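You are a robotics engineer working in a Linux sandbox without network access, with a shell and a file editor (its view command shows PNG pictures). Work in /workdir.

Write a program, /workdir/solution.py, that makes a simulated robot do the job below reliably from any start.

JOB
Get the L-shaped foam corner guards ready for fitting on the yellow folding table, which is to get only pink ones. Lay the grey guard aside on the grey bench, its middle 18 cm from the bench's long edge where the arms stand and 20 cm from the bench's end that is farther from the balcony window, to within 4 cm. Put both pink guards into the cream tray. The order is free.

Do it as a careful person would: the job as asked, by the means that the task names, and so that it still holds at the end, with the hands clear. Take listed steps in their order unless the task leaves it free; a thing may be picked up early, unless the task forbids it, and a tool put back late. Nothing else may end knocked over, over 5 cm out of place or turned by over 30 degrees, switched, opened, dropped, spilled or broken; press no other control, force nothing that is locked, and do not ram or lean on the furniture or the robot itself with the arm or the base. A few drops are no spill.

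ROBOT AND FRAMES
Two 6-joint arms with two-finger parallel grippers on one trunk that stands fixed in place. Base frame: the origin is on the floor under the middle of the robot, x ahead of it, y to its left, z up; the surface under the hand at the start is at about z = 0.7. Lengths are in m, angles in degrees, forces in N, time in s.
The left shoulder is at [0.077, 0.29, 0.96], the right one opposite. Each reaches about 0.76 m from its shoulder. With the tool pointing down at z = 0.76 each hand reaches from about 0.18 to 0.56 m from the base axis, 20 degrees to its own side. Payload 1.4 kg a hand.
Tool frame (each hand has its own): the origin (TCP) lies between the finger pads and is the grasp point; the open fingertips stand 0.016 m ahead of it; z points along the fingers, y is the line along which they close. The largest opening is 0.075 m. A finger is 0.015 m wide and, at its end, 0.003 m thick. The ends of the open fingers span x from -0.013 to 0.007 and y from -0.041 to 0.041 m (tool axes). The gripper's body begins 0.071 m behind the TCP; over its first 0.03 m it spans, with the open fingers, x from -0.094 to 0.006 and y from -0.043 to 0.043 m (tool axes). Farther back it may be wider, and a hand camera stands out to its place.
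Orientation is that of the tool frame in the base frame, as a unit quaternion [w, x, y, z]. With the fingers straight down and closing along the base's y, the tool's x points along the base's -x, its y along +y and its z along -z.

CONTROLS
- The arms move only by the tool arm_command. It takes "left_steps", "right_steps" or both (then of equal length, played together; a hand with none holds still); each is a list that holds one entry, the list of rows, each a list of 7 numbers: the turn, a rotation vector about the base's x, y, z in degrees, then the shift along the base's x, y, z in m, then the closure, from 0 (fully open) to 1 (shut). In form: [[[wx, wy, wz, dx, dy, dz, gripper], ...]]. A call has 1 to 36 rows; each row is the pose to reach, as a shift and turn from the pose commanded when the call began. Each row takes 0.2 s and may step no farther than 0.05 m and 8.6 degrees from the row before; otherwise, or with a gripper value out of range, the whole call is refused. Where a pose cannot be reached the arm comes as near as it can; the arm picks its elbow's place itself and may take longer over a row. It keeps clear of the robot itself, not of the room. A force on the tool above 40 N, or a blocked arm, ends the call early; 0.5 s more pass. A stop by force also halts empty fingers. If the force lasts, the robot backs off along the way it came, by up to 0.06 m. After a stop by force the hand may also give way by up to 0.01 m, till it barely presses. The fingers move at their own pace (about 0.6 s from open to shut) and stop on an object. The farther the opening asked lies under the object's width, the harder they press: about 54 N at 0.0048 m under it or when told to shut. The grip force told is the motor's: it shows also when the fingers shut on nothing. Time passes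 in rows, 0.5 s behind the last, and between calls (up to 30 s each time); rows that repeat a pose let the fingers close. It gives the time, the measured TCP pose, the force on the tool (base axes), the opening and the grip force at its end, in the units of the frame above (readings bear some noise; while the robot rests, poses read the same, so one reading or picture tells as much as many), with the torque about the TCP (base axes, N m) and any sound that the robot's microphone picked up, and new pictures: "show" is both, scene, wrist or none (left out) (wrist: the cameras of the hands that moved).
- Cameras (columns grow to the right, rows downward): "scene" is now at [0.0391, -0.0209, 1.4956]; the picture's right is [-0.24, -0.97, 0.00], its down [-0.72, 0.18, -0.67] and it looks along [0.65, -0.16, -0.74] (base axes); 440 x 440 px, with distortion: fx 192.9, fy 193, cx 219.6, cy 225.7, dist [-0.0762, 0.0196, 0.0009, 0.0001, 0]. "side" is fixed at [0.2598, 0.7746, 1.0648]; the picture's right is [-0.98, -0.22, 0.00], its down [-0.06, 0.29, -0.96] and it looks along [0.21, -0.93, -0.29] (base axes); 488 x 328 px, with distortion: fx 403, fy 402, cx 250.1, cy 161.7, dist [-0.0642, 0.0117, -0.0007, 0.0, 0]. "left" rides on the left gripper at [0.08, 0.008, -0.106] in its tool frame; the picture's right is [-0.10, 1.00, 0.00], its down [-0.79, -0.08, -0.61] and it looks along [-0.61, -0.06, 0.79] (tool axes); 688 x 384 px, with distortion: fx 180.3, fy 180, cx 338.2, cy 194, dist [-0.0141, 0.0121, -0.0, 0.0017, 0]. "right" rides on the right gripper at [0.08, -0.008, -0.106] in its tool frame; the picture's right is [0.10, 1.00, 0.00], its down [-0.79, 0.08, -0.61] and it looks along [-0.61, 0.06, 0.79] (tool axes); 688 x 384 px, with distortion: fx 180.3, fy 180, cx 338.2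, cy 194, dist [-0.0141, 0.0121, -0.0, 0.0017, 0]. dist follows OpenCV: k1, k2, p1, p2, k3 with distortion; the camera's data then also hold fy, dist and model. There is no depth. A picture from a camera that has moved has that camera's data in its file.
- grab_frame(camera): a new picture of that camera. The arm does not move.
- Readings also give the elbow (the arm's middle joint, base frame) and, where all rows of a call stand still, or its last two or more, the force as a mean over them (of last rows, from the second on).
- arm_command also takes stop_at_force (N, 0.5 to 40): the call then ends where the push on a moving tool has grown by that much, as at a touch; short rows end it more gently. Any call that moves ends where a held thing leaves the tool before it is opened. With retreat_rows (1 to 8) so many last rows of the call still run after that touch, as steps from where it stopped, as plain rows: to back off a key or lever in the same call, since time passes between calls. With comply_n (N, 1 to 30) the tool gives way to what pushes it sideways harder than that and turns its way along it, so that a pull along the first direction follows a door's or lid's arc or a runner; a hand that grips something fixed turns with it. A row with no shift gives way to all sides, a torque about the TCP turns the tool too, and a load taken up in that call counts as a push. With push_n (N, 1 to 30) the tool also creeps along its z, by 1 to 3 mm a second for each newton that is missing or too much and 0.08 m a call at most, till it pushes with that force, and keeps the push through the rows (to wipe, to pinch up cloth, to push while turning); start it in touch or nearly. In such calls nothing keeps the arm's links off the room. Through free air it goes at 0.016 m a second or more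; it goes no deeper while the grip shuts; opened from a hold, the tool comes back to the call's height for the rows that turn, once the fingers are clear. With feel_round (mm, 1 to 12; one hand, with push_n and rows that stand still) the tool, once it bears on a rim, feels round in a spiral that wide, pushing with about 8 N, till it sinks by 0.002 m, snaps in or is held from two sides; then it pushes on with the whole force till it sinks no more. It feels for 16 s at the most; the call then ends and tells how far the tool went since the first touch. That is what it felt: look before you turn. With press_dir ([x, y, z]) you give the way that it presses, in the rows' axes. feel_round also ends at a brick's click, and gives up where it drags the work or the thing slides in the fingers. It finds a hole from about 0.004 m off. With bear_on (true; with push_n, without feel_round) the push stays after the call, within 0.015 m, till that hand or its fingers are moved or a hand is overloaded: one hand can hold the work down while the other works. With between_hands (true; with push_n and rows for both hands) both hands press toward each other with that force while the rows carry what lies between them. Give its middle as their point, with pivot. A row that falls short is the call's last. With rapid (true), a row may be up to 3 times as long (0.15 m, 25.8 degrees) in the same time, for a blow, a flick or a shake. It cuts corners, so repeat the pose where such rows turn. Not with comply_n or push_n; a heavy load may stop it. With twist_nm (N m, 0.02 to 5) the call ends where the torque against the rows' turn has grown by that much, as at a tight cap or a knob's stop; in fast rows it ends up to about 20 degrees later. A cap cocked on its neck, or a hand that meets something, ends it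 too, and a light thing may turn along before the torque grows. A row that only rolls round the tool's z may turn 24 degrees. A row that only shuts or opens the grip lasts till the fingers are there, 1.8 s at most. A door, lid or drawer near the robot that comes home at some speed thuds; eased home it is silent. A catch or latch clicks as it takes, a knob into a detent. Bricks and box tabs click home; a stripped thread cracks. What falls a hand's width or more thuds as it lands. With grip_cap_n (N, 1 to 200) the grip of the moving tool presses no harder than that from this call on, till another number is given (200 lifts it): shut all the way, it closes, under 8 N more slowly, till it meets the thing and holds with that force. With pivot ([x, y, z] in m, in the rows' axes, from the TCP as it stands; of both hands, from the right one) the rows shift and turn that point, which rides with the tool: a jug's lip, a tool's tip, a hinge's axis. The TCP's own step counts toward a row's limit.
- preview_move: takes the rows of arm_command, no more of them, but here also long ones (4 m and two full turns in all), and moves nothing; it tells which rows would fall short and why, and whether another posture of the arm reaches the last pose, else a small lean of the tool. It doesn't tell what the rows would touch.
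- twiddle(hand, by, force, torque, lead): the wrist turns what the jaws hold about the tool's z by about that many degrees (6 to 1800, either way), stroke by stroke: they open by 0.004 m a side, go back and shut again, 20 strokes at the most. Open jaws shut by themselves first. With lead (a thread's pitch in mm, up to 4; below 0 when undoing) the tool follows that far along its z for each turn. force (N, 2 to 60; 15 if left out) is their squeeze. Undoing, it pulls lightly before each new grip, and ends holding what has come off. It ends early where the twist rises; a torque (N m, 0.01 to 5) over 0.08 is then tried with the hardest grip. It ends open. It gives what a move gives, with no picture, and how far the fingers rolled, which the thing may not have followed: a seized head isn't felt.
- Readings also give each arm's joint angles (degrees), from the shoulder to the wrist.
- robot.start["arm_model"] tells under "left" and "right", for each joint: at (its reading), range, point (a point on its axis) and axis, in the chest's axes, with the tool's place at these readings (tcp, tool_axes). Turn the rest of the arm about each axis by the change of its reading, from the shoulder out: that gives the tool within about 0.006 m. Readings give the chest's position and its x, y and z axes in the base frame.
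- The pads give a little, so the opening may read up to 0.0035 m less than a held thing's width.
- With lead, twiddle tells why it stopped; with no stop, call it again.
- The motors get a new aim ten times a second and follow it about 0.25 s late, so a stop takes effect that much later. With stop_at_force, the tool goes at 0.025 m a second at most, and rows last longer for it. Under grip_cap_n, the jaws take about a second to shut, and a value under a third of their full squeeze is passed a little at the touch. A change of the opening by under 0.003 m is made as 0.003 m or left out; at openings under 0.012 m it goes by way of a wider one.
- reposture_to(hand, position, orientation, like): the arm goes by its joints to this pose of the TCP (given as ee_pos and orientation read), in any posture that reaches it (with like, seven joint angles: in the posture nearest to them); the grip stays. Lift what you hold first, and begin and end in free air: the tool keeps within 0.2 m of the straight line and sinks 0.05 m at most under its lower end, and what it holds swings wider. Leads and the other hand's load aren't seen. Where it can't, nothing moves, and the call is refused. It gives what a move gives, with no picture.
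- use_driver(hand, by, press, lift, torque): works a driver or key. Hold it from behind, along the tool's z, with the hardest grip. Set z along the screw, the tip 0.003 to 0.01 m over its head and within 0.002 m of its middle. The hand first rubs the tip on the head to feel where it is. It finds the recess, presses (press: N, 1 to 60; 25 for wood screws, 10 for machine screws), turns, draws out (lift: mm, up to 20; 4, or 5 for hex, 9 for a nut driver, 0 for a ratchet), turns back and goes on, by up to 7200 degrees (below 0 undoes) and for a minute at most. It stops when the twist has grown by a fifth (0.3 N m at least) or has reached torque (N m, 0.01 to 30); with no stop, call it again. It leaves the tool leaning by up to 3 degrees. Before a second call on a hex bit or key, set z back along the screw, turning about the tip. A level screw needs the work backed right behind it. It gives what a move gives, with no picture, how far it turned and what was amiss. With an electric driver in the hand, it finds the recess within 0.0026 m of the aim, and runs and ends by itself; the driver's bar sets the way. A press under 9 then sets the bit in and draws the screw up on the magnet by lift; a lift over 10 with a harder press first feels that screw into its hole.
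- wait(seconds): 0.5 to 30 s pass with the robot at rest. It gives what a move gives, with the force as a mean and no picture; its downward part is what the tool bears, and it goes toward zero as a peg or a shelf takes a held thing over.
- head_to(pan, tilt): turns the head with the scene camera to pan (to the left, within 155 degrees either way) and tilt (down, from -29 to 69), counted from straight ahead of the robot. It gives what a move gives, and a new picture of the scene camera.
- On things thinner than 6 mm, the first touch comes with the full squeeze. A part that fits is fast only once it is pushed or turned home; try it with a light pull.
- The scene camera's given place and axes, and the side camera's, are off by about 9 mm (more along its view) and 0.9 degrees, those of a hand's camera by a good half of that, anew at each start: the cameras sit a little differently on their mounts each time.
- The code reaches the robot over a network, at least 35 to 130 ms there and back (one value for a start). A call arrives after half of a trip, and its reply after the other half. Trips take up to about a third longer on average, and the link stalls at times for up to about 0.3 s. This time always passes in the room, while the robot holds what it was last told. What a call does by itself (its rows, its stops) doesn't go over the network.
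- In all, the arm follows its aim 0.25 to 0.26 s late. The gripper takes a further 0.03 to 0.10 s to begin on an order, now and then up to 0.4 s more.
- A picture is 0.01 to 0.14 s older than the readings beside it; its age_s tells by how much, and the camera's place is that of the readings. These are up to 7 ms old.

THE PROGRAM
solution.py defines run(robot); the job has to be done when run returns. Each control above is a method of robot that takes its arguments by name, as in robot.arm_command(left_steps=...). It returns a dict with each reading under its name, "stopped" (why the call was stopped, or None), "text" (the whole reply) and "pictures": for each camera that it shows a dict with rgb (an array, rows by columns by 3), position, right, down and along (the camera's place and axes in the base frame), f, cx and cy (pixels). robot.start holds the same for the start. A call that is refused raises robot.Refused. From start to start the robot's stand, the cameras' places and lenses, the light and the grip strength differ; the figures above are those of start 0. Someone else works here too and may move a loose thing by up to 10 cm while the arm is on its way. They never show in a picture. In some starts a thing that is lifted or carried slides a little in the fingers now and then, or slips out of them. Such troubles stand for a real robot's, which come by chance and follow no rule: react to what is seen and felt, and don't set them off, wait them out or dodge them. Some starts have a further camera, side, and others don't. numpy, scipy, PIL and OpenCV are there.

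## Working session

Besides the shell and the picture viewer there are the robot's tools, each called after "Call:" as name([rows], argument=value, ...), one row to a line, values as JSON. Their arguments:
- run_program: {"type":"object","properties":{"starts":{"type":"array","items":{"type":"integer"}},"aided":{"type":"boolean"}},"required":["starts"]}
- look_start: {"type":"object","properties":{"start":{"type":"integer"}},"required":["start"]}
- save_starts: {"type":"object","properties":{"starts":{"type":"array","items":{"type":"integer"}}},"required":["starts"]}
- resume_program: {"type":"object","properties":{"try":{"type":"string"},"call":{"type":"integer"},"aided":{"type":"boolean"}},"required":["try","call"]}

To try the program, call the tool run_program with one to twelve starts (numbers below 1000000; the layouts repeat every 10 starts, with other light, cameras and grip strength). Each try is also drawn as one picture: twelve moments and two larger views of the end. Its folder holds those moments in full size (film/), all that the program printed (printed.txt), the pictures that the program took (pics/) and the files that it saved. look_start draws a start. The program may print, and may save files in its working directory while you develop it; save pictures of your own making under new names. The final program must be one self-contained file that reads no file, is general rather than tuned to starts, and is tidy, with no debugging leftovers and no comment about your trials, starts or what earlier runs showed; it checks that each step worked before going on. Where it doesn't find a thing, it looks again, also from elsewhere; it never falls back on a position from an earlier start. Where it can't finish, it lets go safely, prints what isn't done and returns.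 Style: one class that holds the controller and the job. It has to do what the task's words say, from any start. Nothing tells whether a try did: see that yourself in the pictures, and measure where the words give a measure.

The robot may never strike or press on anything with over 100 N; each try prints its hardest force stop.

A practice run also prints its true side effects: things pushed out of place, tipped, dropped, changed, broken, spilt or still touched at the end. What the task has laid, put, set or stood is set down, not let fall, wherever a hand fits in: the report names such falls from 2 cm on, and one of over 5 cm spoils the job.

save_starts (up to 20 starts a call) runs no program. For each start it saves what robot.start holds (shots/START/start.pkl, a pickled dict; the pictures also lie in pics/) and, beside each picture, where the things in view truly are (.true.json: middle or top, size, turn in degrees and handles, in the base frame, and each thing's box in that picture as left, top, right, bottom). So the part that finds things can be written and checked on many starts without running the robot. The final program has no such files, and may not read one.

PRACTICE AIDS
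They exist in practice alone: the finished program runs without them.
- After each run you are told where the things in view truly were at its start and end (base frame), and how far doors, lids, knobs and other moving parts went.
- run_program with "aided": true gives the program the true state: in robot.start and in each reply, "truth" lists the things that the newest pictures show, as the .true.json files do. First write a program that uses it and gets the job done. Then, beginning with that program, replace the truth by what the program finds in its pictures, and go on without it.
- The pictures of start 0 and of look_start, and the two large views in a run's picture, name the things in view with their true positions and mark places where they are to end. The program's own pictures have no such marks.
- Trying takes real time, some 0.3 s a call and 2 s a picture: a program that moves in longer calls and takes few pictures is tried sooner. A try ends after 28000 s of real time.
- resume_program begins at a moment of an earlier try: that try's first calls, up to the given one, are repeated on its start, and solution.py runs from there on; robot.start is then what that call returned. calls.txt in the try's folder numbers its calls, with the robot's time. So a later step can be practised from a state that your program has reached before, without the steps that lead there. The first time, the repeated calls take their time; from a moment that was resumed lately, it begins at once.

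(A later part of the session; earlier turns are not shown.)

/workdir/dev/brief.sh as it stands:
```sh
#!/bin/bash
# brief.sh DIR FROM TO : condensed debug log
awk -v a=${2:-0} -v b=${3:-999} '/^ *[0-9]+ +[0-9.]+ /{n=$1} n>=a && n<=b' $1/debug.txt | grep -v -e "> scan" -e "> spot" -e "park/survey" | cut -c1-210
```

Call:
run_program(starts=[200,201,202,203,204,205,206,207,208,209], aided=true)

```text
start 200: the program ran to its end; ended at 227 s after 105 calls; force stops 0; side effects: guard tray was pushed out of place; picture: runs/039_start200/film.png
truly, at the start (base frame, m): spare corner guard middle [0.512, -0.08, 0.719], turned -90.0 degrees; grey bench top [0.465, 0.105, 0.7], turned -90.0 degrees; corner guard middle [0.492, 0.12, 0.717], turned -90.0 degrees; guard tray middle [0.49, -0.08, 0.717], turned -90.0 degrees; corner guard middle [0.512, 0.28, 0.717], turned -90.0 degrees
truly, at the end (base frame, m): spare corner guard middle [0.504, -0.298, 0.717], turned -91.0 degrees; grey bench top [0.465, 0.105, 0.7], turned -90.0 degrees; corner guard middle [0.466, 0.016, 0.719], turned -132.0 degrees; guard tray middle [0.509, -0.025, 0.717], turned -91.0 degrees; corner guard middle [0.525, -0.053, 0.719], turned -157.0 degrees
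truly, parts that move: inner table legs turns from 0 (shut) to 60 (open) degrees: -0 at the start, -0 to -0 on the way, -0 at the end; outer table legs turns from 0 (shut) to 120 (open) degrees: -0 at the start, -0 to -0 on the way, -0 at the end
Done: the grey guard lies aside and both pink guards are in the tray.

start 201: the program ran to its end; ended at 166 s after 77 calls; force stops 0; side effects: none; picture: runs/039_start201/film.png
truly, at the start (base frame, m): spare corner guard middle [0.562, -0.08, 0.719], turned -90.0 degrees; grey bench top [0.515, 0.105, 0.7], turned -90.0 degrees; corner guard middle [0.542, 0.12, 0.717], turned -90.0 degrees; guard tray middle [0.54, -0.08, 0.717], turned -90.0 degrees; corner guard middle [0.562, 0.28, 0.717], turned -90.0 degrees
truly, at the end (base frame, m): spare corner guard middle [0.546, -0.293, 0.717], turned -88.0 degrees; grey bench top [0.515, 0.105, 0.7], turned -90.0 degrees; corner guard middle [0.496, -0.043, 0.719], turned -132.0 degrees; guard tray middle [0.541, -0.081, 0.717], turned -90.0 degrees; corner guard middle [0.57, -0.101, 0.719], turned -89.0 degrees
Done: the grey guard lies aside and both pink guards are in the tray.

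start 202: the program ran to its end; ended at 158 s after 79 calls; force stops 0; side effects: none; picture: runs/039_start202/film.png
truly, at the start (base frame, m): spare corner guard middle [0.512, -0.13, 0.719], turned -90.0 degrees; grey bench top [0.465, 0.055, 0.7], turned -90.0 degrees; corner guard middle [0.492, 0.07, 0.717], turned -90.0 degrees; guard tray middle [0.49, -0.13, 0.717], turned -90.0 degrees; corner guard middle [0.512, 0.23, 0.717], turned -90.0 degrees
truly, at the end (base frame, m): spare corner guard middle [0.503, -0.359, 0.717], turned -89.0 degrees; grey bench top [0.465, 0.055, 0.7], turned -90.0 degrees; corner guard middle [0.456, -0.094, 0.719], turned -105.0 degrees; guard tray middle [0.49, -0.13, 0.717], turned -90.0 degrees; corner guard middle [0.519, -0.159, 0.719], turned -88.0 degrees
truly, parts that move: spray bottle trigger turns from 0 (shut) to 20 (open) degrees: -0 at the start, -0 to -0 on the way, -0 at the end; inner table legs turns from 0 (shut) to 60 (open) degrees: -0 at the start, -0 to -0 on the way, -0 at the end
Done: the grey guard lies aside and both pink guards are in the tray.

start 203: the program ran to its end; ended at 132 s after 64 calls; force stops 0; side effects: none; picture: runs/039_start203/film.png
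truly, at the start (base frame, m): spare corner guard middle [0.512, -0.08, 0.719], turned -90.0 degrees; grey bench top [0.465, 0.105, 0.7], turned -90.0 degrees; corner guard middle [0.492, 0.12, 0.717], turned -90.0 degrees; guard tray middle [0.49, -0.08, 0.717], turned -90.0 degrees; corner guard middle [0.512, 0.28, 0.717], turned -90.0 degrees
truly, at the end (base frame, m): spare corner guard middle [0.498, -0.302, 0.717], turned -83.0 degrees; grey bench top [0.465, 0.105, 0.7], turned -90.0 degrees; corner guard middle [0.447, -0.038, 0.719], turned -47.0 degrees; guard tray middle [0.49, -0.08, 0.717], turned -90.0 degrees; corner guard middle [0.458, -0.115, 0.719], turned -138.0 degrees
Done: the grey guard lies aside and both pink guards are in the tray.

start 204: the program ran to its end; ended at 264 s after 111 calls; force stops 0; side effects: none; picture: runs/039_start204/film.png
truly, at the start (base frame, m): spare corner guard middle [0.562, -0.08, 0.719], turned -90.0 degrees; grey bench top [0.515, 0.105, 0.7], turned -90.0 degrees; corner guard middle [0.542, 0.12, 0.717], turned -90.0 degrees; guard tray middle [0.54, -0.08, 0.717], turned -90.0 degrees; corner guard middle [0.562, 0.28, 0.717], turned -90.0 degrees
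truly, at the end (base frame, m): spare corner guard middle [0.551, -0.3, 0.717], turned -135.0 degrees; grey bench top [0.515, 0.105, 0.7], turned -90.0 degrees; corner guard middle [0.585, -0.002, 0.719], turned -134.0 degrees; guard tray middle [0.545, -0.043, 0.717], turned -86.0 degrees; corner guard middle [0.508, -0.035, 0.719], turned -77.0 degrees
truly, parts that move: spray bottle trigger turns from 0 (shut) to 20 (open) degrees: -0 at the start, -0 to -0 on the way, -0 at the end
Done: the grey guard lies aside and both pink guards are in the tray.

start 205: the program ran to its end; ended at 166 s after 81 calls; force stops 0; side effects: none; picture: runs/039_start205/film.png
truly, at the start (base frame, m): spare corner guard middle [0.512, -0.13, 0.719], turned -90.0 degrees; grey bench top [0.465, 0.055, 0.7], turned -90.0 degrees; corner guard middle [0.492, 0.07, 0.717], turned -90.0 degrees; guard tray middle [0.49, -0.13, 0.717], turned -90.0 degrees; corner guard middle [0.512, 0.23, 0.717], turned -90.0 degrees
truly, at the end (base frame, m): spare corner guard middle [0.502, -0.336, 0.717], turned -82.0 degrees; grey bench top [0.465, 0.055, 0.7], turned -90.0 degrees; corner guard middle [0.463, -0.081, 0.719], turned -140.0 degrees; guard tray middle [0.49, -0.13, 0.717], turned -90.0 degrees; corner guard middle [0.518, -0.151, 0.719], turned -86.0 degrees
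truly, parts that move: inner table legs turns from 0 (shut) to 60 (open) degrees: -0 at the start, -0 to -0 on the way, -0 at the end
Done: the grey guard lies aside and both pink guards are in the tray.

start 206: the program ran to its end; ended at 131 s after 66 calls; force stops 0; side effects: none; picture: runs/039_start206/film.png
truly, at the start (base frame, m): spare corner guard middle [0.512, -0.08, 0.719], turned -90.0 degrees; grey bench top [0.465, 0.105, 0.7], turned -90.0 degrees; corner guard middle [0.492, 0.12, 0.717], turned -90.0 degrees; guard tray middle [0.49, -0.08, 0.717], turned -90.0 degrees; corner guard middle [0.512, 0.28, 0.717], turned -90.0 degrees
truly, at the end (base frame, m): spare corner guard middle [0.495, -0.294, 0.717], turned -87.0 degrees; grey bench top [0.465, 0.105, 0.7], turned -90.0 degrees; corner guard middle [0.453, -0.033, 0.719], turned -47.0 degrees; guard tray middle [0.49, -0.08, 0.717], turned -91.0 degrees; corner guard middle [0.458, -0.112, 0.719], turned -148.0 degrees
truly, parts that move: inner table legs turns from 0 (shut) to 60 (open) degrees: -0 at the start, -0 to -0 on the way, -0 at the end
Done: the grey guard lies aside and both pink guards are in the tray.

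start 207: the program ran to its end; ended at 219 s after 103 calls; force stops 0; side effects: none; picture: runs/039_start207/film.png
truly, at the start (base frame, m): spare corner guard middle [0.562, -0.08, 0.719], turned -90.0 degrees; grey bench top [0.515, 0.105, 0.7], turned -90.0 degrees; corner guard middle [0.542, 0.12, 0.717], turned -90.0 degrees; guard tray middle [0.54, -0.08, 0.717], turned -90.0 degrees; corner guard middle [0.562, 0.28, 0.717], turned -90.0 degrees
truly, at the end (base frame, m): spare corner guard middle [0.54, -0.294, 0.717], turned -33.0 degrees; grey bench top [0.515, 0.105, 0.7], turned -90.0 degrees; corner guard middle [0.499, -0.042, 0.719], turned -132.0 degrees; guard tray middle [0.54, -0.08, 0.717], turned -90.0 degrees; corner guard middle [0.568, -0.102, 0.719], turned -90.0 degrees
truly, parts that move: spray bottle trigger turns from 0 (shut) to 20 (open) degrees: -0 at the start, -0 to -0 on the way, -0 at the end
Done: the grey guard lies aside and both pink guards are in the tray.

start 208: the program ran to its end; ended at 163 s after 80 calls; force stops 0; side effects: none; picture: runs/039_start208/film.png
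truly, at the start (base frame, m): spare corner guard middle [0.512, -0.13, 0.719], turned -90.0 degrees; grey bench top [0.465, 0.055, 0.7], turned -90.0 degrees; corner guard middle [0.492, 0.07, 0.717], turned -90.0 degrees; guard tray middle [0.49, -0.13, 0.717], turned -90.0 degrees; corner guard middle [0.512, 0.23, 0.717], turned -90.0 degrees
truly, at the end (base frame, m): spare corner guard middle [0.502, -0.348, 0.717], turned -87.0 degrees; grey bench top [0.465, 0.055, 0.7], turned -90.0 degrees; corner guard middle [0.456, -0.078, 0.719], turned -139.0 degrees; guard tray middle [0.49, -0.13, 0.717], turned -90.0 degrees; corner guard middle [0.516, -0.147, 0.719], turned -89.0 degrees
Done: the grey guard lies aside and both pink guards are in the tray.

start 209: the program ran to its end; ended at 174 s after 84 calls; force stops 0; side effects: none; picture: runs/039_start209/film.png
truly, at the start (base frame, m): spare corner guard middle [0.512, -0.13, 0.719], turned -90.0 degrees; grey bench top [0.465, 0.055, 0.7], turned -90.0 degrees; corner guard middle [0.492, 0.07, 0.717], turned -90.0 degrees; guard tray middle [0.49, -0.13, 0.717], turned -90.0 degrees; corner guard middle [0.512, 0.23, 0.717], turned -90.0 degrees
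truly, at the end (base frame, m): spare corner guard middle [0.506, -0.337, 0.717], turned -82.0 degrees; grey bench top [0.465, 0.055, 0.7], turned -90.0 degrees; corner guard middle [0.463, -0.08, 0.719], turned -141.0 degrees; guard tray middle [0.49, -0.13, 0.717], turned -90.0 degrees; corner guard middle [0.515, -0.157, 0.719], turned -90.0 degrees
truly, parts that move: inner table legs turns from 0 (shut) to 60 (open) degrees: -0 at the start, -0 to -0 on the way, -0 at the end
Done: the grey guard lies aside and both pink guards are in the tray.
```

```bash
cd /workdir && bash dev/brief.sh runs/039_start200 0 75 | cut -c1-190
```

```text
  3    6.5 head_to {'pan': -8, 'tilt': 55}
      truth spare corner guard [0.512, -0.08, 0.719] 0.0 90
      truth corner guard [0.492, 0.12, 0.717] 0.0 90
      truth guard tray [0.49, -0.08, 0.717] 0.0 0
      truth corner guard [0.512, 0.28, 0.717] 0.0 90
      > survey bench [0.4620 0.1190 -0.6] tray [0.4865 -0.0713 -0.7] grey [0.5084 -0.0719 3.3] pinks ([0.4922 0.1308 2.5], [0.5149 0.2839 339.0]) offset [0. 0. 0.]
      > next_move (grey, [0.5084 -0.0719 3.3], (right, 1, 0, 25), [0.4926 -0.2863 -0.6])
  4   12.7 calibrate/transfer    right  [ 0.4087 -0.1015  0.9008] [-5.2, -4.4, -1.1] 0.066 0.0 
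      > calibrate [ 3.6 -5.8 -1.6]
  5   15.3 hover/transfer        right  [ 0.4729 -0.0708  0.8486] [-5.4, -1.6, 0.9] 0.066 0.1 
  6   16.4 hover/transfer        right  [ 0.4967 -0.0576  0.8082] [-6.2, -3.1, 1.3] 0.066 0.0 
      > sight_guard guess [0.5084 -0.0719 3.3] -> ([0.5168 -0.0875 4.2], -0.003)
  7   18.6 close_in/transfer     right  [ 0.5261 -0.0604  0.7604] [-4.6, -2.1, 1.0] 0.066 0.1 
      > sight_guard guess [0.5168 -0.0875 4.2] -> ([0.5171 -0.0874 4.3], -0.002)
  8   20.6 pick/transfer         right  [ 0.5309 -0.0584  0.7272] [0.1, 0.0, 1.2] 0.066 0.1 
  9   21.5 pick/transfer         right  [ 0.522  -0.0631  0.7175] [2.0, 1.8, -0.3] 0.066 0.0 
 10   25.5 set_gap/pick          right  [ 0.5233 -0.0624  0.7177] [-3.4, -1.1, 0.8] 0.0285 4.6 
      > pick True aim [ 0.5257 -0.0615  0.723 ]
 11   27.2 carry/transfer        right  [ 0.5204 -0.0645  0.7568] [-0.4, -0.5, -2.4] 0.026 4.9 
 12   28.1 carry/transfer        right  [ 0.5267 -0.0612  0.7669] [-0.5, -0.6, -2.1] 0.0251 6.3 
 13   29.3 carry/transfer        right  [ 0.5251 -0.1049  0.7674] [4.1, 2.5, -2.9] 0.0251 5.9 
 14   30.5 carry/transfer        right  [ 0.5208 -0.1459  0.7655] [8.6, 2.7, -2.5] 0.0251 5.7 
 15   31.7 carry/transfer        right  [ 0.5186 -0.193   0.7665] [7.4, 1.5, -2.2] 0.0251 5.8 
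 16   32.8 carry/transfer        right  [ 0.5136 -0.2325  0.7655] [1.4, 0.7, -1.5] 0.0251 5.7 
 17   34.0 carry/transfer        right  [ 0.5149 -0.277   0.7658] [2.5, -0.3, -1.9] 0.0251 5.7 
 18   35.1 set_down/transfer     right  [ 0.5158 -0.2766  0.7528] [0.7, 0.3, 2.3] 0.0251 5.9 
 19   36.4 set_down/transfer     right  [ 0.5138 -0.2758  0.723 ] [-2.7, -0.3, 3.3] 0.0214 14.1 
 20   37.7 set_gap/let_go        right  [ 0.514  -0.2765  0.7229] [-0.9, 1.2, 2.7] 0.0459 0.2 
      > transfer slipped False
 23   44.7 head_to {'pan': -8, 'tilt': 55}
      truth spare corner guard [0.504, -0.298, 0.717] -1.0 90
      truth corner guard [0.492, 0.12, 0.717] 0.0 90
      truth guard tray [0.49, -0.08, 0.717] 0.0 0
      truth corner guard [0.512, 0.28, 0.717] 0.0 90
      > survey bench [0.4703 0.1032 -0.6] tray [0.4939 -0.0868 -0.5] grey [0.5094 -0.2990 18.3] pinks ([0.4996 0.1150 -0.1], [0.5234 0.2697 341.3]) offset [  8. -16.   0.]
      > next_move (pink, [0.4996 0.1150 -0.1], (left, -1, 0, 30), [0.4543 -0.0465 44.5])
 24   53.4 calibrate/transfer    left   [0.4184 0.1003 0.8998] [-6.0, 3.5, -1.5] 0.066 0.1 
      > calibrate [ 5.5 -1.8 -1.3]
 25   55.7 hover/transfer        left   [0.4617 0.1115 0.8467] [-4.5, 1.0, -0.1] 0.066 0.1 
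 26   56.9 hover/transfer        left   [0.49   0.0993 0.8079] [-4.7, 1.1, 1.2] 0.066 0.1 
      > sight_guard guess [0.4996 0.1150 -0.1] -> ([0.4972 0.1114 -0.0], 0.005)
 27   59.0 close_in/transfer     left   [0.5078 0.0871 0.768 ] [-4.3, 2.3, 0.8] 0.066 0.2 
      > sight_guard guess [0.4972 0.1114 -0.0] -> ([0.4936 0.1102 -0.5], 0.006)
 28   61.0 pick/transfer         left   [0.5099 0.0832 0.7354] [0.5, 1.5, 2.0] 0.066 0.1 
 29   61.9 pick/transfer         left   [0.501  0.086  0.7271] [1.9, -0.4, 0.6] 0.066 0.1 
 30   66.0 set_gap/pick          left   [0.5005 0.0854 0.727 ] [1.7, -0.2, -0.1] 0.0273 4.4 
      > pick True aim [0.504  0.0849 0.7307]
 31   67.6 carry/transfer        left   [0.4973 0.088  0.7649] [-1.1, 0.1, -2.7] 0.0254 6.0 
 32   68.6 carry/transfer        left   [0.5054 0.0838 0.7774] [-0.6, 0.7, -1.8] 0.0254 5.1 
 33   71.0 carry/transfer        left   [0.4998 0.0456 0.785 ] [0.3, 0.3, 0.3] 0.0 3.8 stopped in row 3 (left hand): the held thing left the tool; the commanded pose is now the measured one
     TEXT ['stopped in row 3 (left hand): the held thing left the tool; the commanded pose is now the measured one']
 34   72.4 set_gap/let_go        left   [0.4997 0.0454 0.7849] [0.1, 0.4, 0.3] 0.0456 0.0 
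      > transfer slipped True
 37   78.3 head_to {'pan': -8, 'tilt': 55}
      truth spare corner guard [0.504, -0.298, 0.717] -1.0 90
      truth corner guard [0.506, 0.103, 0.717] 35.0 90
      truth guard tray [0.509, -0.025, 0.717] -1.0 0
      truth corner guard [0.512, 0.28, 0.717] 0.0 90
      > survey bench [0.4680 0.0997 -0.6] tray [0.5109 -0.0364 -1.8] grey [0.5073 -0.3012 17.1] pinks ([0.5113 0.0929 39.8], [0.5195 0.2715 0.0]) offset [  6. -19.   0.]
      > next_move (pink, [0.5113 0.0929 39.8], (left, 1, 1, 30), [0.4844 -0.0856 43.2])
 38   89.4 hover/transfer        left   [0.4566 0.1397 0.847 ] [-4.2, 0.5, 0.0] 0.0657 0.1 
 39   90.5 hover/transfer        left   [0.4841 0.129  0.8077] [-5.8, 2.2, -0.2] 0.0657 0.1 
      > sight_guard guess [0.5113 0.0929 39.8] -> ([0.5105 0.0995 36.1], 0.003)
 40   92.6 close_in/transfer     left   [0.5056 0.1242 0.7672] [-5.8, 0.8, 0.2] 0.0657 0.0 
      > sight_guard guess [0.5105 0.0995 36.1] -> ([0.5100 0.1012 36.4], 0.002)
 41   94.5 pick/transfer         left   [0.5058 0.1255 0.7288] [2.3, -0.5, 0.9] 0.0657 0.0 
 42   98.7 set_gap/pick          left   [0.5047 0.1258 0.7275] [-1.9, 0.5, 1.0] 0.0273 4.7 
      > pick True aim [0.5036 0.1278 0.7272]
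 43   99.8 carry/transfer        left   [0.4964 0.1282 0.7629] [1.3, 0.4, -1.4] 0.026 4.5 
 44  100.8 carry/transfer        left   [0.5073 0.1268 0.781 ] [-0.3, -1.1, -1.1] 0.026 5.0 
 45  103.1 carry/transfer        left   [0.502  0.0921 0.7797] [0.7, -0.6, -0.8] 0.0009 0.1 stopped in row 3 (left hand): the held thing left the tool; the commanded pose is now the measured
     TEXT ['stopped in row 3 (left hand): the held thing left the tool; the commanded pose is now the measured one']
 46  104.7 set_gap/let_go        left   [0.5018 0.0918 0.7796] [-0.5, -0.6, -0.6] 0.0456 0.0 
      > transfer slipped True
 49  112.4 head_to {'pan': -8, 'tilt': 55}
      truth spare corner guard [0.504, -0.298, 0.717] -1.0 90
      truth corner guard [0.533, 0.113, 0.717] 37.0 90
      truth guard tray [0.509, -0.025, 0.717] -1.0 0
      truth corner guard [0.512, 0.28, 0.717] 0.0 90
      > survey bench [0.4673 0.1067 -0.6] tray [0.5102 -0.0304 -1.8] grey [0.5068 -0.2949 16.8] pinks ([0.5317 0.1056 25.4], [0.5193 0.2793 0.2]) offset [  5. -13.   0.]
      > next_move (pink, [0.5317 0.1056 25.4], (left, 1, 0, 25), [0.4715 0.0108 313.2])
 50  121.3 hover/transfer        left   [0.4821 0.1483 0.8483] [-6.7, 3.1, 0.5] 0.0657 0.1 
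 51  122.5 hover/transfer        left   [0.5106 0.1369 0.8092] [-2.6, 2.8, 0.6] 0.0657 0.1 
      > sight_guard guess [0.5317 0.1056 25.4] -> ([0.5425 0.1039 38.4], -0.000)
 52  124.5 close_in/transfer     left   [0.5343 0.1323 0.7603] [-11.3, 5.2, 0.9] 0.0657 0.1 
      > sight_guard guess [0.5425 0.1039 38.4] -> ([0.5407 0.1041 39.2], 0.004)
 53  126.3 pick/transfer         left   [0.5361 0.1299 0.7315] [-9.1, 4.2, 1.9] 0.0657 0.1 
 54  127.2 pick/transfer         left   [0.5304 0.132  0.7221] [8.4, -4.2, -0.4] 0.0654 0.0 
 55  131.1 set_gap/pick          left   [0.5295 0.1318 0.7219] [-0.4, 0.8, 0.2] 0.0273 3.8 
      > pick True aim [0.5329 0.1303 0.7286]
 56  132.8 carry/transfer        left   [0.5318 0.1307 0.7704] [-2.0, 1.6, -1.7] 0.0254 5.5 
 57  133.8 carry/transfer        left   [0.5345 0.1291 0.7752] [-6.2, 3.1, 0.1] 0.0251 5.5 
 58  135.5 carry/transfer        left   [0.5225 0.0952 0.7612] [7.3, -3.9, -0.7] 0.0251 5.7 
 59  137.3 carry/transfer        left   [0.5166 0.0562 0.7703] [5.2, -3.4, -1.7] 0.0251 5.4 
 60  139.0 carry/transfer        left   [0.5065 0.0192 0.7695] [4.9, -3.5, -1.3] 0.0251 5.4 
      > sight_tray guess [0.5192 -0.0319 -1.8] -> [0.5071 -0.0385 -0.2]
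 61  141.9 set_down/transfer     left   [0.4954 0.0078 0.7543] [3.5, -2.0, -0.1] 0.0251 5.2 
 62  143.1 set_down/transfer     left   [0.4936 0.0104 0.7348] [0.1, 0.2, 2.1] 0.0251 5.8 
 63  144.1 set_down/transfer     left   [0.4935 0.0118 0.7294] [-0.8, 0.5, 3.8] 0.0251 5.4 
 64  145.4 set_gap/let_go        left   [0.493  0.0115 0.7285] [0.9, 0.0, 1.6] 0.0462 0.0 
      > transfer slipped False
 67  151.8 head_to {'pan': -8, 'tilt': 55}
      truth spare corner guard [0.504, -0.298, 0.717] -1.0 90
      truth corner guard [0.466, 0.016, 0.719] -42.0 90
      truth guard tray [0.509, -0.025, 0.717] -1.0 0
      truth corner guard [0.512, 0.28, 0.717] 0.0 90
      > survey bench [0.4781 0.1050 -0.6] tray [0.5217 -0.0312 -1.3] grey [0.5174 -0.2965 17.5] pinks ([0.4810 0.0045 312.4], [0.5310 0.2776 1.9]) offset [ 16. -14.   0.]
      > next_move (pink, [0.5310 0.2776 1.9], (left, 1, 0, 25), [0.4337 0.1655 299.4])
 68  158.2 hover/transfer        left   [0.4893 0.3015 0.8464] [-5.8, -0.5, -0.5] 0.0663 0.0 
 69  159.3 hover/transfer        left   [0.5182 0.3011 0.8077] [-4.8, 0.1, 0.8] 0.0663 0.1 
      > sight_guard guess [0.5310 0.2776 1.9] -> ([0.5224 0.2791 2.5], 0.003)
 70  161.2 close_in/transfer     left   [0.5321 0.3038 0.7654] [-5.2, 0.2, 0.8] 0.0663 0.1 
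      > sight_guard guess [0.5224 0.2791 2.5] -> ([0.5184 0.2791 3.1], 0.003)
 71  163.2 pick/transfer         left   [0.5332 0.3056 0.732 ] [0.6, -0.4, 1.3] 0.0663 0.0 
 72  164.1 pick/transfer         left   [0.5241 0.3059 0.7247] [1.7, -0.7, 0.0] 0.0663 0.0 
 73  168.3 set_gap/pick          left   [0.5253 0.3062 0.7248] [4.5, -0.5, -0.6] 0.0276 3.3 
      > pick True aim [0.5276 0.3049 0.7281]
 74  169.9 carry/transfer        left   [0.52   0.3062 0.7428] [0.4, 0.5, -2.3] 0.0254 5.1 
 75  170.9 carry/transfer        left   [0.5274 0.3051 0.7542] [-4.4, 1.1, -1.0] 0.0254 5.1 
```

```bash
cd /workdir && bash dev/brief.sh runs/039_start204 0 70 | cut -c1-190
```

```text
  3    7.1 head_to {'pan': -8, 'tilt': 55}
      truth spare corner guard [0.562, -0.08, 0.719] 0.0 90
      truth corner guard [0.542, 0.12, 0.717] 0.0 90
      truth guard tray [0.54, -0.08, 0.717] 0.0 0
      truth corner guard [0.562, 0.28, 0.717] 0.0 90
      > survey bench [0.5147 0.1309 0.5] tray [0.5406 -0.0650 0.8] grey [0.5639 -0.0652 3.5] pinks ([0.5439 0.1332 -2.4], [0.5617 0.2929 -0.3]) offset [0. 0. 0.]
      > next_move (grey, [0.5639 -0.0652 3.5], (right, 1, 0, 30), [0.5530 -0.2738 0.5])
  4   13.4 calibrate/transfer    right  [ 0.4604 -0.1015  0.9006] [-3.7, -1.6, -0.9] 0.066 0.0 
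      > calibrate [-5.   4.1  7.6]
  5   16.1 hover/transfer        right  [ 0.5293 -0.0601  0.8486] [-5.0, -2.3, 1.0] 0.066 0.0 
  6   17.3 hover/transfer        right  [ 0.5553 -0.0473  0.8103] [-6.9, -4.3, 0.2] 0.066 0.1 
      > sight_guard guess [0.5639 -0.0652 3.5] -> ([0.5640 -0.0823 0.1], 0.001)
  7   19.6 close_in/transfer     right  [ 0.5749 -0.0546  0.7662] [-0.1, -0.5, 0.7] 0.066 0.1 
      > sight_guard guess [0.5640 -0.0823 0.1] -> ([0.5628 -0.0823 0.0], 0.002)
  8   21.6 pick/transfer         right  [ 0.5754 -0.0554  0.7284] [-1.9, -0.9, 1.8] 0.066 0.0 
  9   25.6 set_gap/pick          right  [ 0.5755 -0.0577  0.7233] [-1.0, 0.0, 0.8] 0.0283 3.4 
      > pick True aim [ 0.5734 -0.0571  0.727 ]
 10   26.9 carry/transfer        right  [ 0.5715 -0.0595  0.7593] [4.0, 2.3, -1.8] 0.026 5.2 
 11   28.4 carry/transfer        right  [ 0.5715 -0.0585  0.7698] [7.1, 2.7, -2.6] 0.0242 8.2 
 12   29.7 carry/transfer        right  [ 0.5699 -0.1024  0.7735] [5.7, 1.8, -1.0] 0.0237 5.6 
 13   30.9 carry/transfer        right  [ 0.5671 -0.1406  0.7721] [5.4, 2.1, -1.7] 0.0237 5.9 
 14   32.2 carry/transfer        right  [ 0.5658 -0.1832  0.7711] [5.4, 1.2, -1.8] 0.0237 6.7 
 15   33.6 carry/transfer        right  [ 0.5658 -0.2206  0.7719] [-2.5, 0.1, 1.3] 0.0198 5.8 stopped in row 3 (right hand): the held thing left the tool; the commanded pose is now the measu
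     TEXT ['stopped in row 3 (right hand): the held thing left the tool; the commanded pose is now the measured one']
 16   35.0 carry/transfer        right  [ 0.5642 -0.1995  0.7763] [0.8, 1.0, 0.2] 0.012 5.3 stopped in row 2 (right hand): the held thing left the tool; the commanded pose is now the measure
     TEXT ['stopped in row 2 (right hand): the held thing left the tool; the commanded pose is now the measured one']
 17   37.1 set_down/transfer     right  [ 0.5708 -0.0891  0.7589] [-2.8, -1.2, 1.1] 0.0 27.4 stopped in row 9 (right hand): the held thing left the tool; the commanded pose is now the measur
     TEXT ['stopped in row 9 (right hand): the held thing left the tool; the commanded pose is now the measured one']
 18   38.8 set_gap/let_go        right  [ 0.5709 -0.0893  0.7591] [-0.2, -0.5, 0.8] 0.0458 0.2 
      > transfer slipped True
 21   45.6 head_to {'pan': -8, 'tilt': 55}
      truth spare corner guard [0.574, -0.194, 0.717] -47.0 90
      truth corner guard [0.542, 0.12, 0.717] 0.0 90
      truth guard tray [0.536, -0.04, 0.717] 4.0 0
      truth corner guard [0.562, 0.28, 0.717] 0.0 90
      > survey bench [0.5162 0.1093 0.4] tray [0.5381 -0.0405 4.5] grey [0.5788 -0.1935 309.8] pinks ([0.5452 0.1195 0.6], [0.5641 0.2816 -0.8]) offset [  0. -17.   0.]
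      > next_move (grey, [0.5788 -0.1935 309.8], (right, 1, 0, 25), [0.5539 -0.2955 315.4])
 22   51.9 hover/transfer        right  [ 0.5576 -0.1959  0.852 ] [-1.3, 0.1, 1.0] 0.0658 0.1 
 23   53.2 hover/transfer        right  [ 0.5839 -0.1899  0.8092] [-6.4, -1.5, 1.9] 0.0658 0.1 
      > sight_guard guess [0.5788 -0.1935 309.8] -> ([0.5739 -0.1953 312.9], -0.002)
 24   55.4 close_in/transfer     right  [ 0.5998 -0.188   0.7611] [-7.4, -1.7, 1.7] 0.0658 0.0 
      > sight_guard guess [0.5739 -0.1953 312.9] -> ([0.5735 -0.1948 313.3], -0.000)
 25   57.4 line_up/transfer      right  [ 0.5969 -0.1865  0.789 ] [-8.9, -2.3, -0.9] 0.0658 0.0 
 26   58.4 line_up/transfer      right  [ 0.6002 -0.1861  0.7974] [0.2, 0.7, -1.4] 0.0658 0.1 
 27   59.4 line_up/transfer      right  [ 0.6016 -0.1856  0.7937] [6.0, 0.8, 1.1] 0.0658 0.0 
 28   60.8 line_up/transfer      right  [ 0.6014 -0.1843  0.7828] [7.6, 1.6, 1.1] 0.0658 0.1 
 29   62.0 line_up/transfer      right  [ 0.6012 -0.1841  0.7732] [0.1, 0.0, 1.8] 0.0658 0.0 
 30   63.1 line_up/transfer      right  [ 0.5979 -0.1847  0.7563] [-0.1, 0.2, 1.7] 0.0658 0.0 
      > line_up True aim [ 0.5991 -0.1853  0.7245]
 31   64.5 pick/transfer         right  [ 0.5995 -0.185   0.7237] [-0.7, -0.7, 1.6] 0.0658 0.0 
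 32   68.5 set_gap/pick          right  [ 0.599  -0.1844  0.7203] [0.9, 0.4, 1.3] 0.0276 4.2 
      > pick True aim [ 0.5991 -0.1853  0.7245]
 33   70.3 carry/transfer        right  [ 0.5914 -0.1853  0.7356] [0.0, -0.2, -2.0] 0.0253 5.2 
 34   71.3 carry/transfer        right  [ 0.6024 -0.1842  0.7544] [-3.8, -1.7, -0.4] 0.0253 5.1 
 35   73.1 carry/transfer        right  [ 0.59   -0.2178  0.7426] [6.8, 1.6, -2.2] 0.0244 5.9 
 36   74.3 carry/transfer        right  [ 0.5855 -0.2538  0.7502] [5.6, 0.9, -0.7] 0.0244 5.3 
 37   76.1 carry/transfer        right  [ 0.5728 -0.2861  0.748 ] [4.9, -0.1, -1.4] 0.0235 7.3 
 38   77.3 set_down/transfer     right  [ 0.5787 -0.2857  0.7408] [-1.8, -1.0, 2.4] 0.0232 6.7 
 39   78.6 set_down/transfer     right  [ 0.5757 -0.2863  0.7245] [1.2, 1.8, 2.3] 0.0232 6.9 
 40   80.0 set_gap/let_go        right  [ 0.5731 -0.2862  0.7214] [-0.1, 0.3, 2.1] 0.0462 0.1 
      > transfer slipped False
 43   86.2 head_to {'pan': -8, 'tilt': 55}
      truth spare corner guard [0.551, -0.3, 0.717] -45.0 90
      truth corner guard [0.542, 0.12, 0.717] 0.0 90
      truth guard tray [0.536, -0.04, 0.717] 4.0 0
      truth corner guard [0.562, 0.28, 0.717] 0.0 90
      > survey bench [0.5112 0.1088 0.4] tray [0.5333 -0.0422 4.3] grey [0.5507 -0.3001 312.8] pinks ([0.5403 0.1188 -0.5], [0.5610 0.2806 1.1]) offset [ -5. -19.   0.]
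      > next_move (pink, [0.5403 0.1188 -0.5], (left, 1, 0, 25), [0.4904 -0.0054 319.3])
 44   95.0 calibrate/transfer    left   [0.4581 0.101  0.9059] [-2.9, 1.9, 1.2] 0.066 0.1 
      > calibrate [ 8.2 -1.2 -0.8]
 45   97.9 hover/transfer        left   [0.5044 0.1581 0.8508] [-6.5, 2.3, -0.3] 0.066 0.1 
 46   99.2 hover/transfer        left   [0.529  0.1484 0.812 ] [-5.5, 2.6, 0.1] 0.066 0.1 
      > sight_guard guess [0.5403 0.1188 -0.5] -> ([0.5436 0.1202 2.4], -0.000)
 47  101.3 close_in/transfer     left   [0.5572 0.1462 0.7639] [-2.8, -0.1, 0.7] 0.066 0.0 
      > sight_guard guess [0.5436 0.1202 2.4] -> ([0.5439 0.1196 2.3], -0.001)
 48  103.3 pick/transfer         left   [0.5562 0.1433 0.7262] [-1.4, 1.0, 1.5] 0.066 0.1 
 49  107.3 set_gap/pick          left   [0.5554 0.1436 0.7233] [-4.3, 1.6, 0.7] 0.0281 4.0 
      > pick True aim [0.5534 0.1452 0.7243]
 50  109.1 carry/transfer        left   [0.548  0.1472 0.7577] [0.3, 0.0, -1.5] 0.0255 4.9 
 51  110.2 carry/transfer        left   [0.5537 0.1458 0.7725] [0.5, -0.1, -1.7] 0.0255 4.8 
 52  111.4 carry/transfer        left   [0.5464 0.1122 0.7735] [6.0, -3.0, -1.1] 0.0255 4.3 
 53  113.4 carry/transfer        left   [0.5358 0.0778 0.7707] [-4.1, 2.6, -0.2] 0.0074 0.0 stopped in row 3 (left hand): the held thing left the tool; the commanded pose is now the measured
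     TEXT ['stopped in row 3 (left hand): the held thing left the tool; the commanded pose is now the measured one']
 54  115.2 set_gap/let_go        left   [0.5359 0.0785 0.7708] [0.9, 0.1, 0.4] 0.0465 0.1 
      > transfer slipped True
 57  121.3 head_to {'pan': -8, 'tilt': 55}
      truth spare corner guard [0.551, -0.3, 0.717] -45.0 90
      truth corner guard [0.502, 0.081, 0.725] -79.0 118
      truth guard tray [0.536, -0.04, 0.717] 4.0 0
      truth corner guard [0.562, 0.28, 0.717] 0.0 90
      > survey bench [0.5143 0.1101 0.4] tray [0.5371 -0.0407 3.9] grey [0.5542 -0.2995 313.3] pinks ([0.5630 0.2810 1.1], [0.5035 0.0776 282.3]) offset [ -2. -17.   0.]
      > next_move (pink, [0.5035 0.0776 282.3], (left, 1, 0, 30), [0.4842 0.1299 300.4])
 58  131.2 hover/transfer        left   [0.4884 0.0956 0.8473] [-4.3, 1.9, 0.2] 0.0665 0.1 
 59  132.5 hover/transfer        left   [0.5111 0.0837 0.8083] [-4.2, 2.0, 1.1] 0.0665 0.1 
      > sight_guard guess [0.5035 0.0776 282.3] -> None
      > sight_leaning guess [0.5035 0.0776 282.3] -> None
      > transfer slipped True
 61  142.3 head_to {'pan': -8, 'tilt': 55}
      truth spare corner guard [0.551, -0.3, 0.717] -45.0 90
      truth corner guard [0.502, 0.081, 0.725] -79.0 118
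      truth guard tray [0.536, -0.04, 0.717] 4.0 0
      truth corner guard [0.562, 0.28, 0.717] 0.0 90
      > survey bench [0.5140 0.1107 0.4] tray [0.5362 -0.0414 4.1] grey [0.5533 -0.2991 312.7] pinks ([0.5615 0.2785 0.2], [0.5025 0.0770 283.9]) offset [ -2. -17.   0.]
      > next_move (pink, [0.5025 0.0770 283.9], (left, -1, 0, 30), [0.4989 0.1306 300.4])
 62  155.1 hover/transfer        left   [0.4363 0.0876 0.8487] [-2.3, 0.8, 0.8] 0.0665 0.1 
 63  156.4 hover/transfer        left   [0.4617 0.0742 0.8109] [-5.0, 3.3, 0.5] 0.0665 0.0 
      > sight_guard guess [0.5025 0.0770 283.9] -> None
      > sight_leaning guess [0.5025 0.0770 283.9] -> ([0.4808 0.1082 -157.7], 0.033)
 64  162.8 hover/lay_flat        left   [0.4363 0.1017 0.8455] [3.7, -1.5, 0.6] 0.0665 0.1 
 65  164.0 hover/lay_flat        left   [0.4612 0.0891 0.8097] [-1.1, -0.3, 0.3] 0.0665 0.0 
 66  165.3 lay_flat/transfer     left   [0.482  0.0811 0.7958] [-5.9, 1.6, 0.2] 0.0665 0.0 
 67  166.7 pick/lay_flat         left   [0.4832 0.0803 0.7593] [-0.1, -0.1, 2.1] 0.0665 0.1 
 68  170.2 set_gap/pick          left   [0.4819 0.0806 0.7561] [-3.4, 0.5, 2.0] 0.0274 3.3 
      > pick True aim [0.4805 0.0808 0.7576]
 69  171.9 carry/<genexpr>       left   [0.4793 0.081  0.8126] [7.4, -0.7, -0.9] 0.0069 0.0 stopped in row 4 (left hand): the held thing left the tool; the commanded pose is now the measured
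     TEXT ['stopped in row 4 (left hand): the held thing left the tool; the commanded pose is now the measured one']
 70  173.5 set_gap/let_go        left   [0.479  0.0813 0.8116] [-0.1, -0.3, 0.1] 0.0455 0.0 
      > transfer slipped True
```

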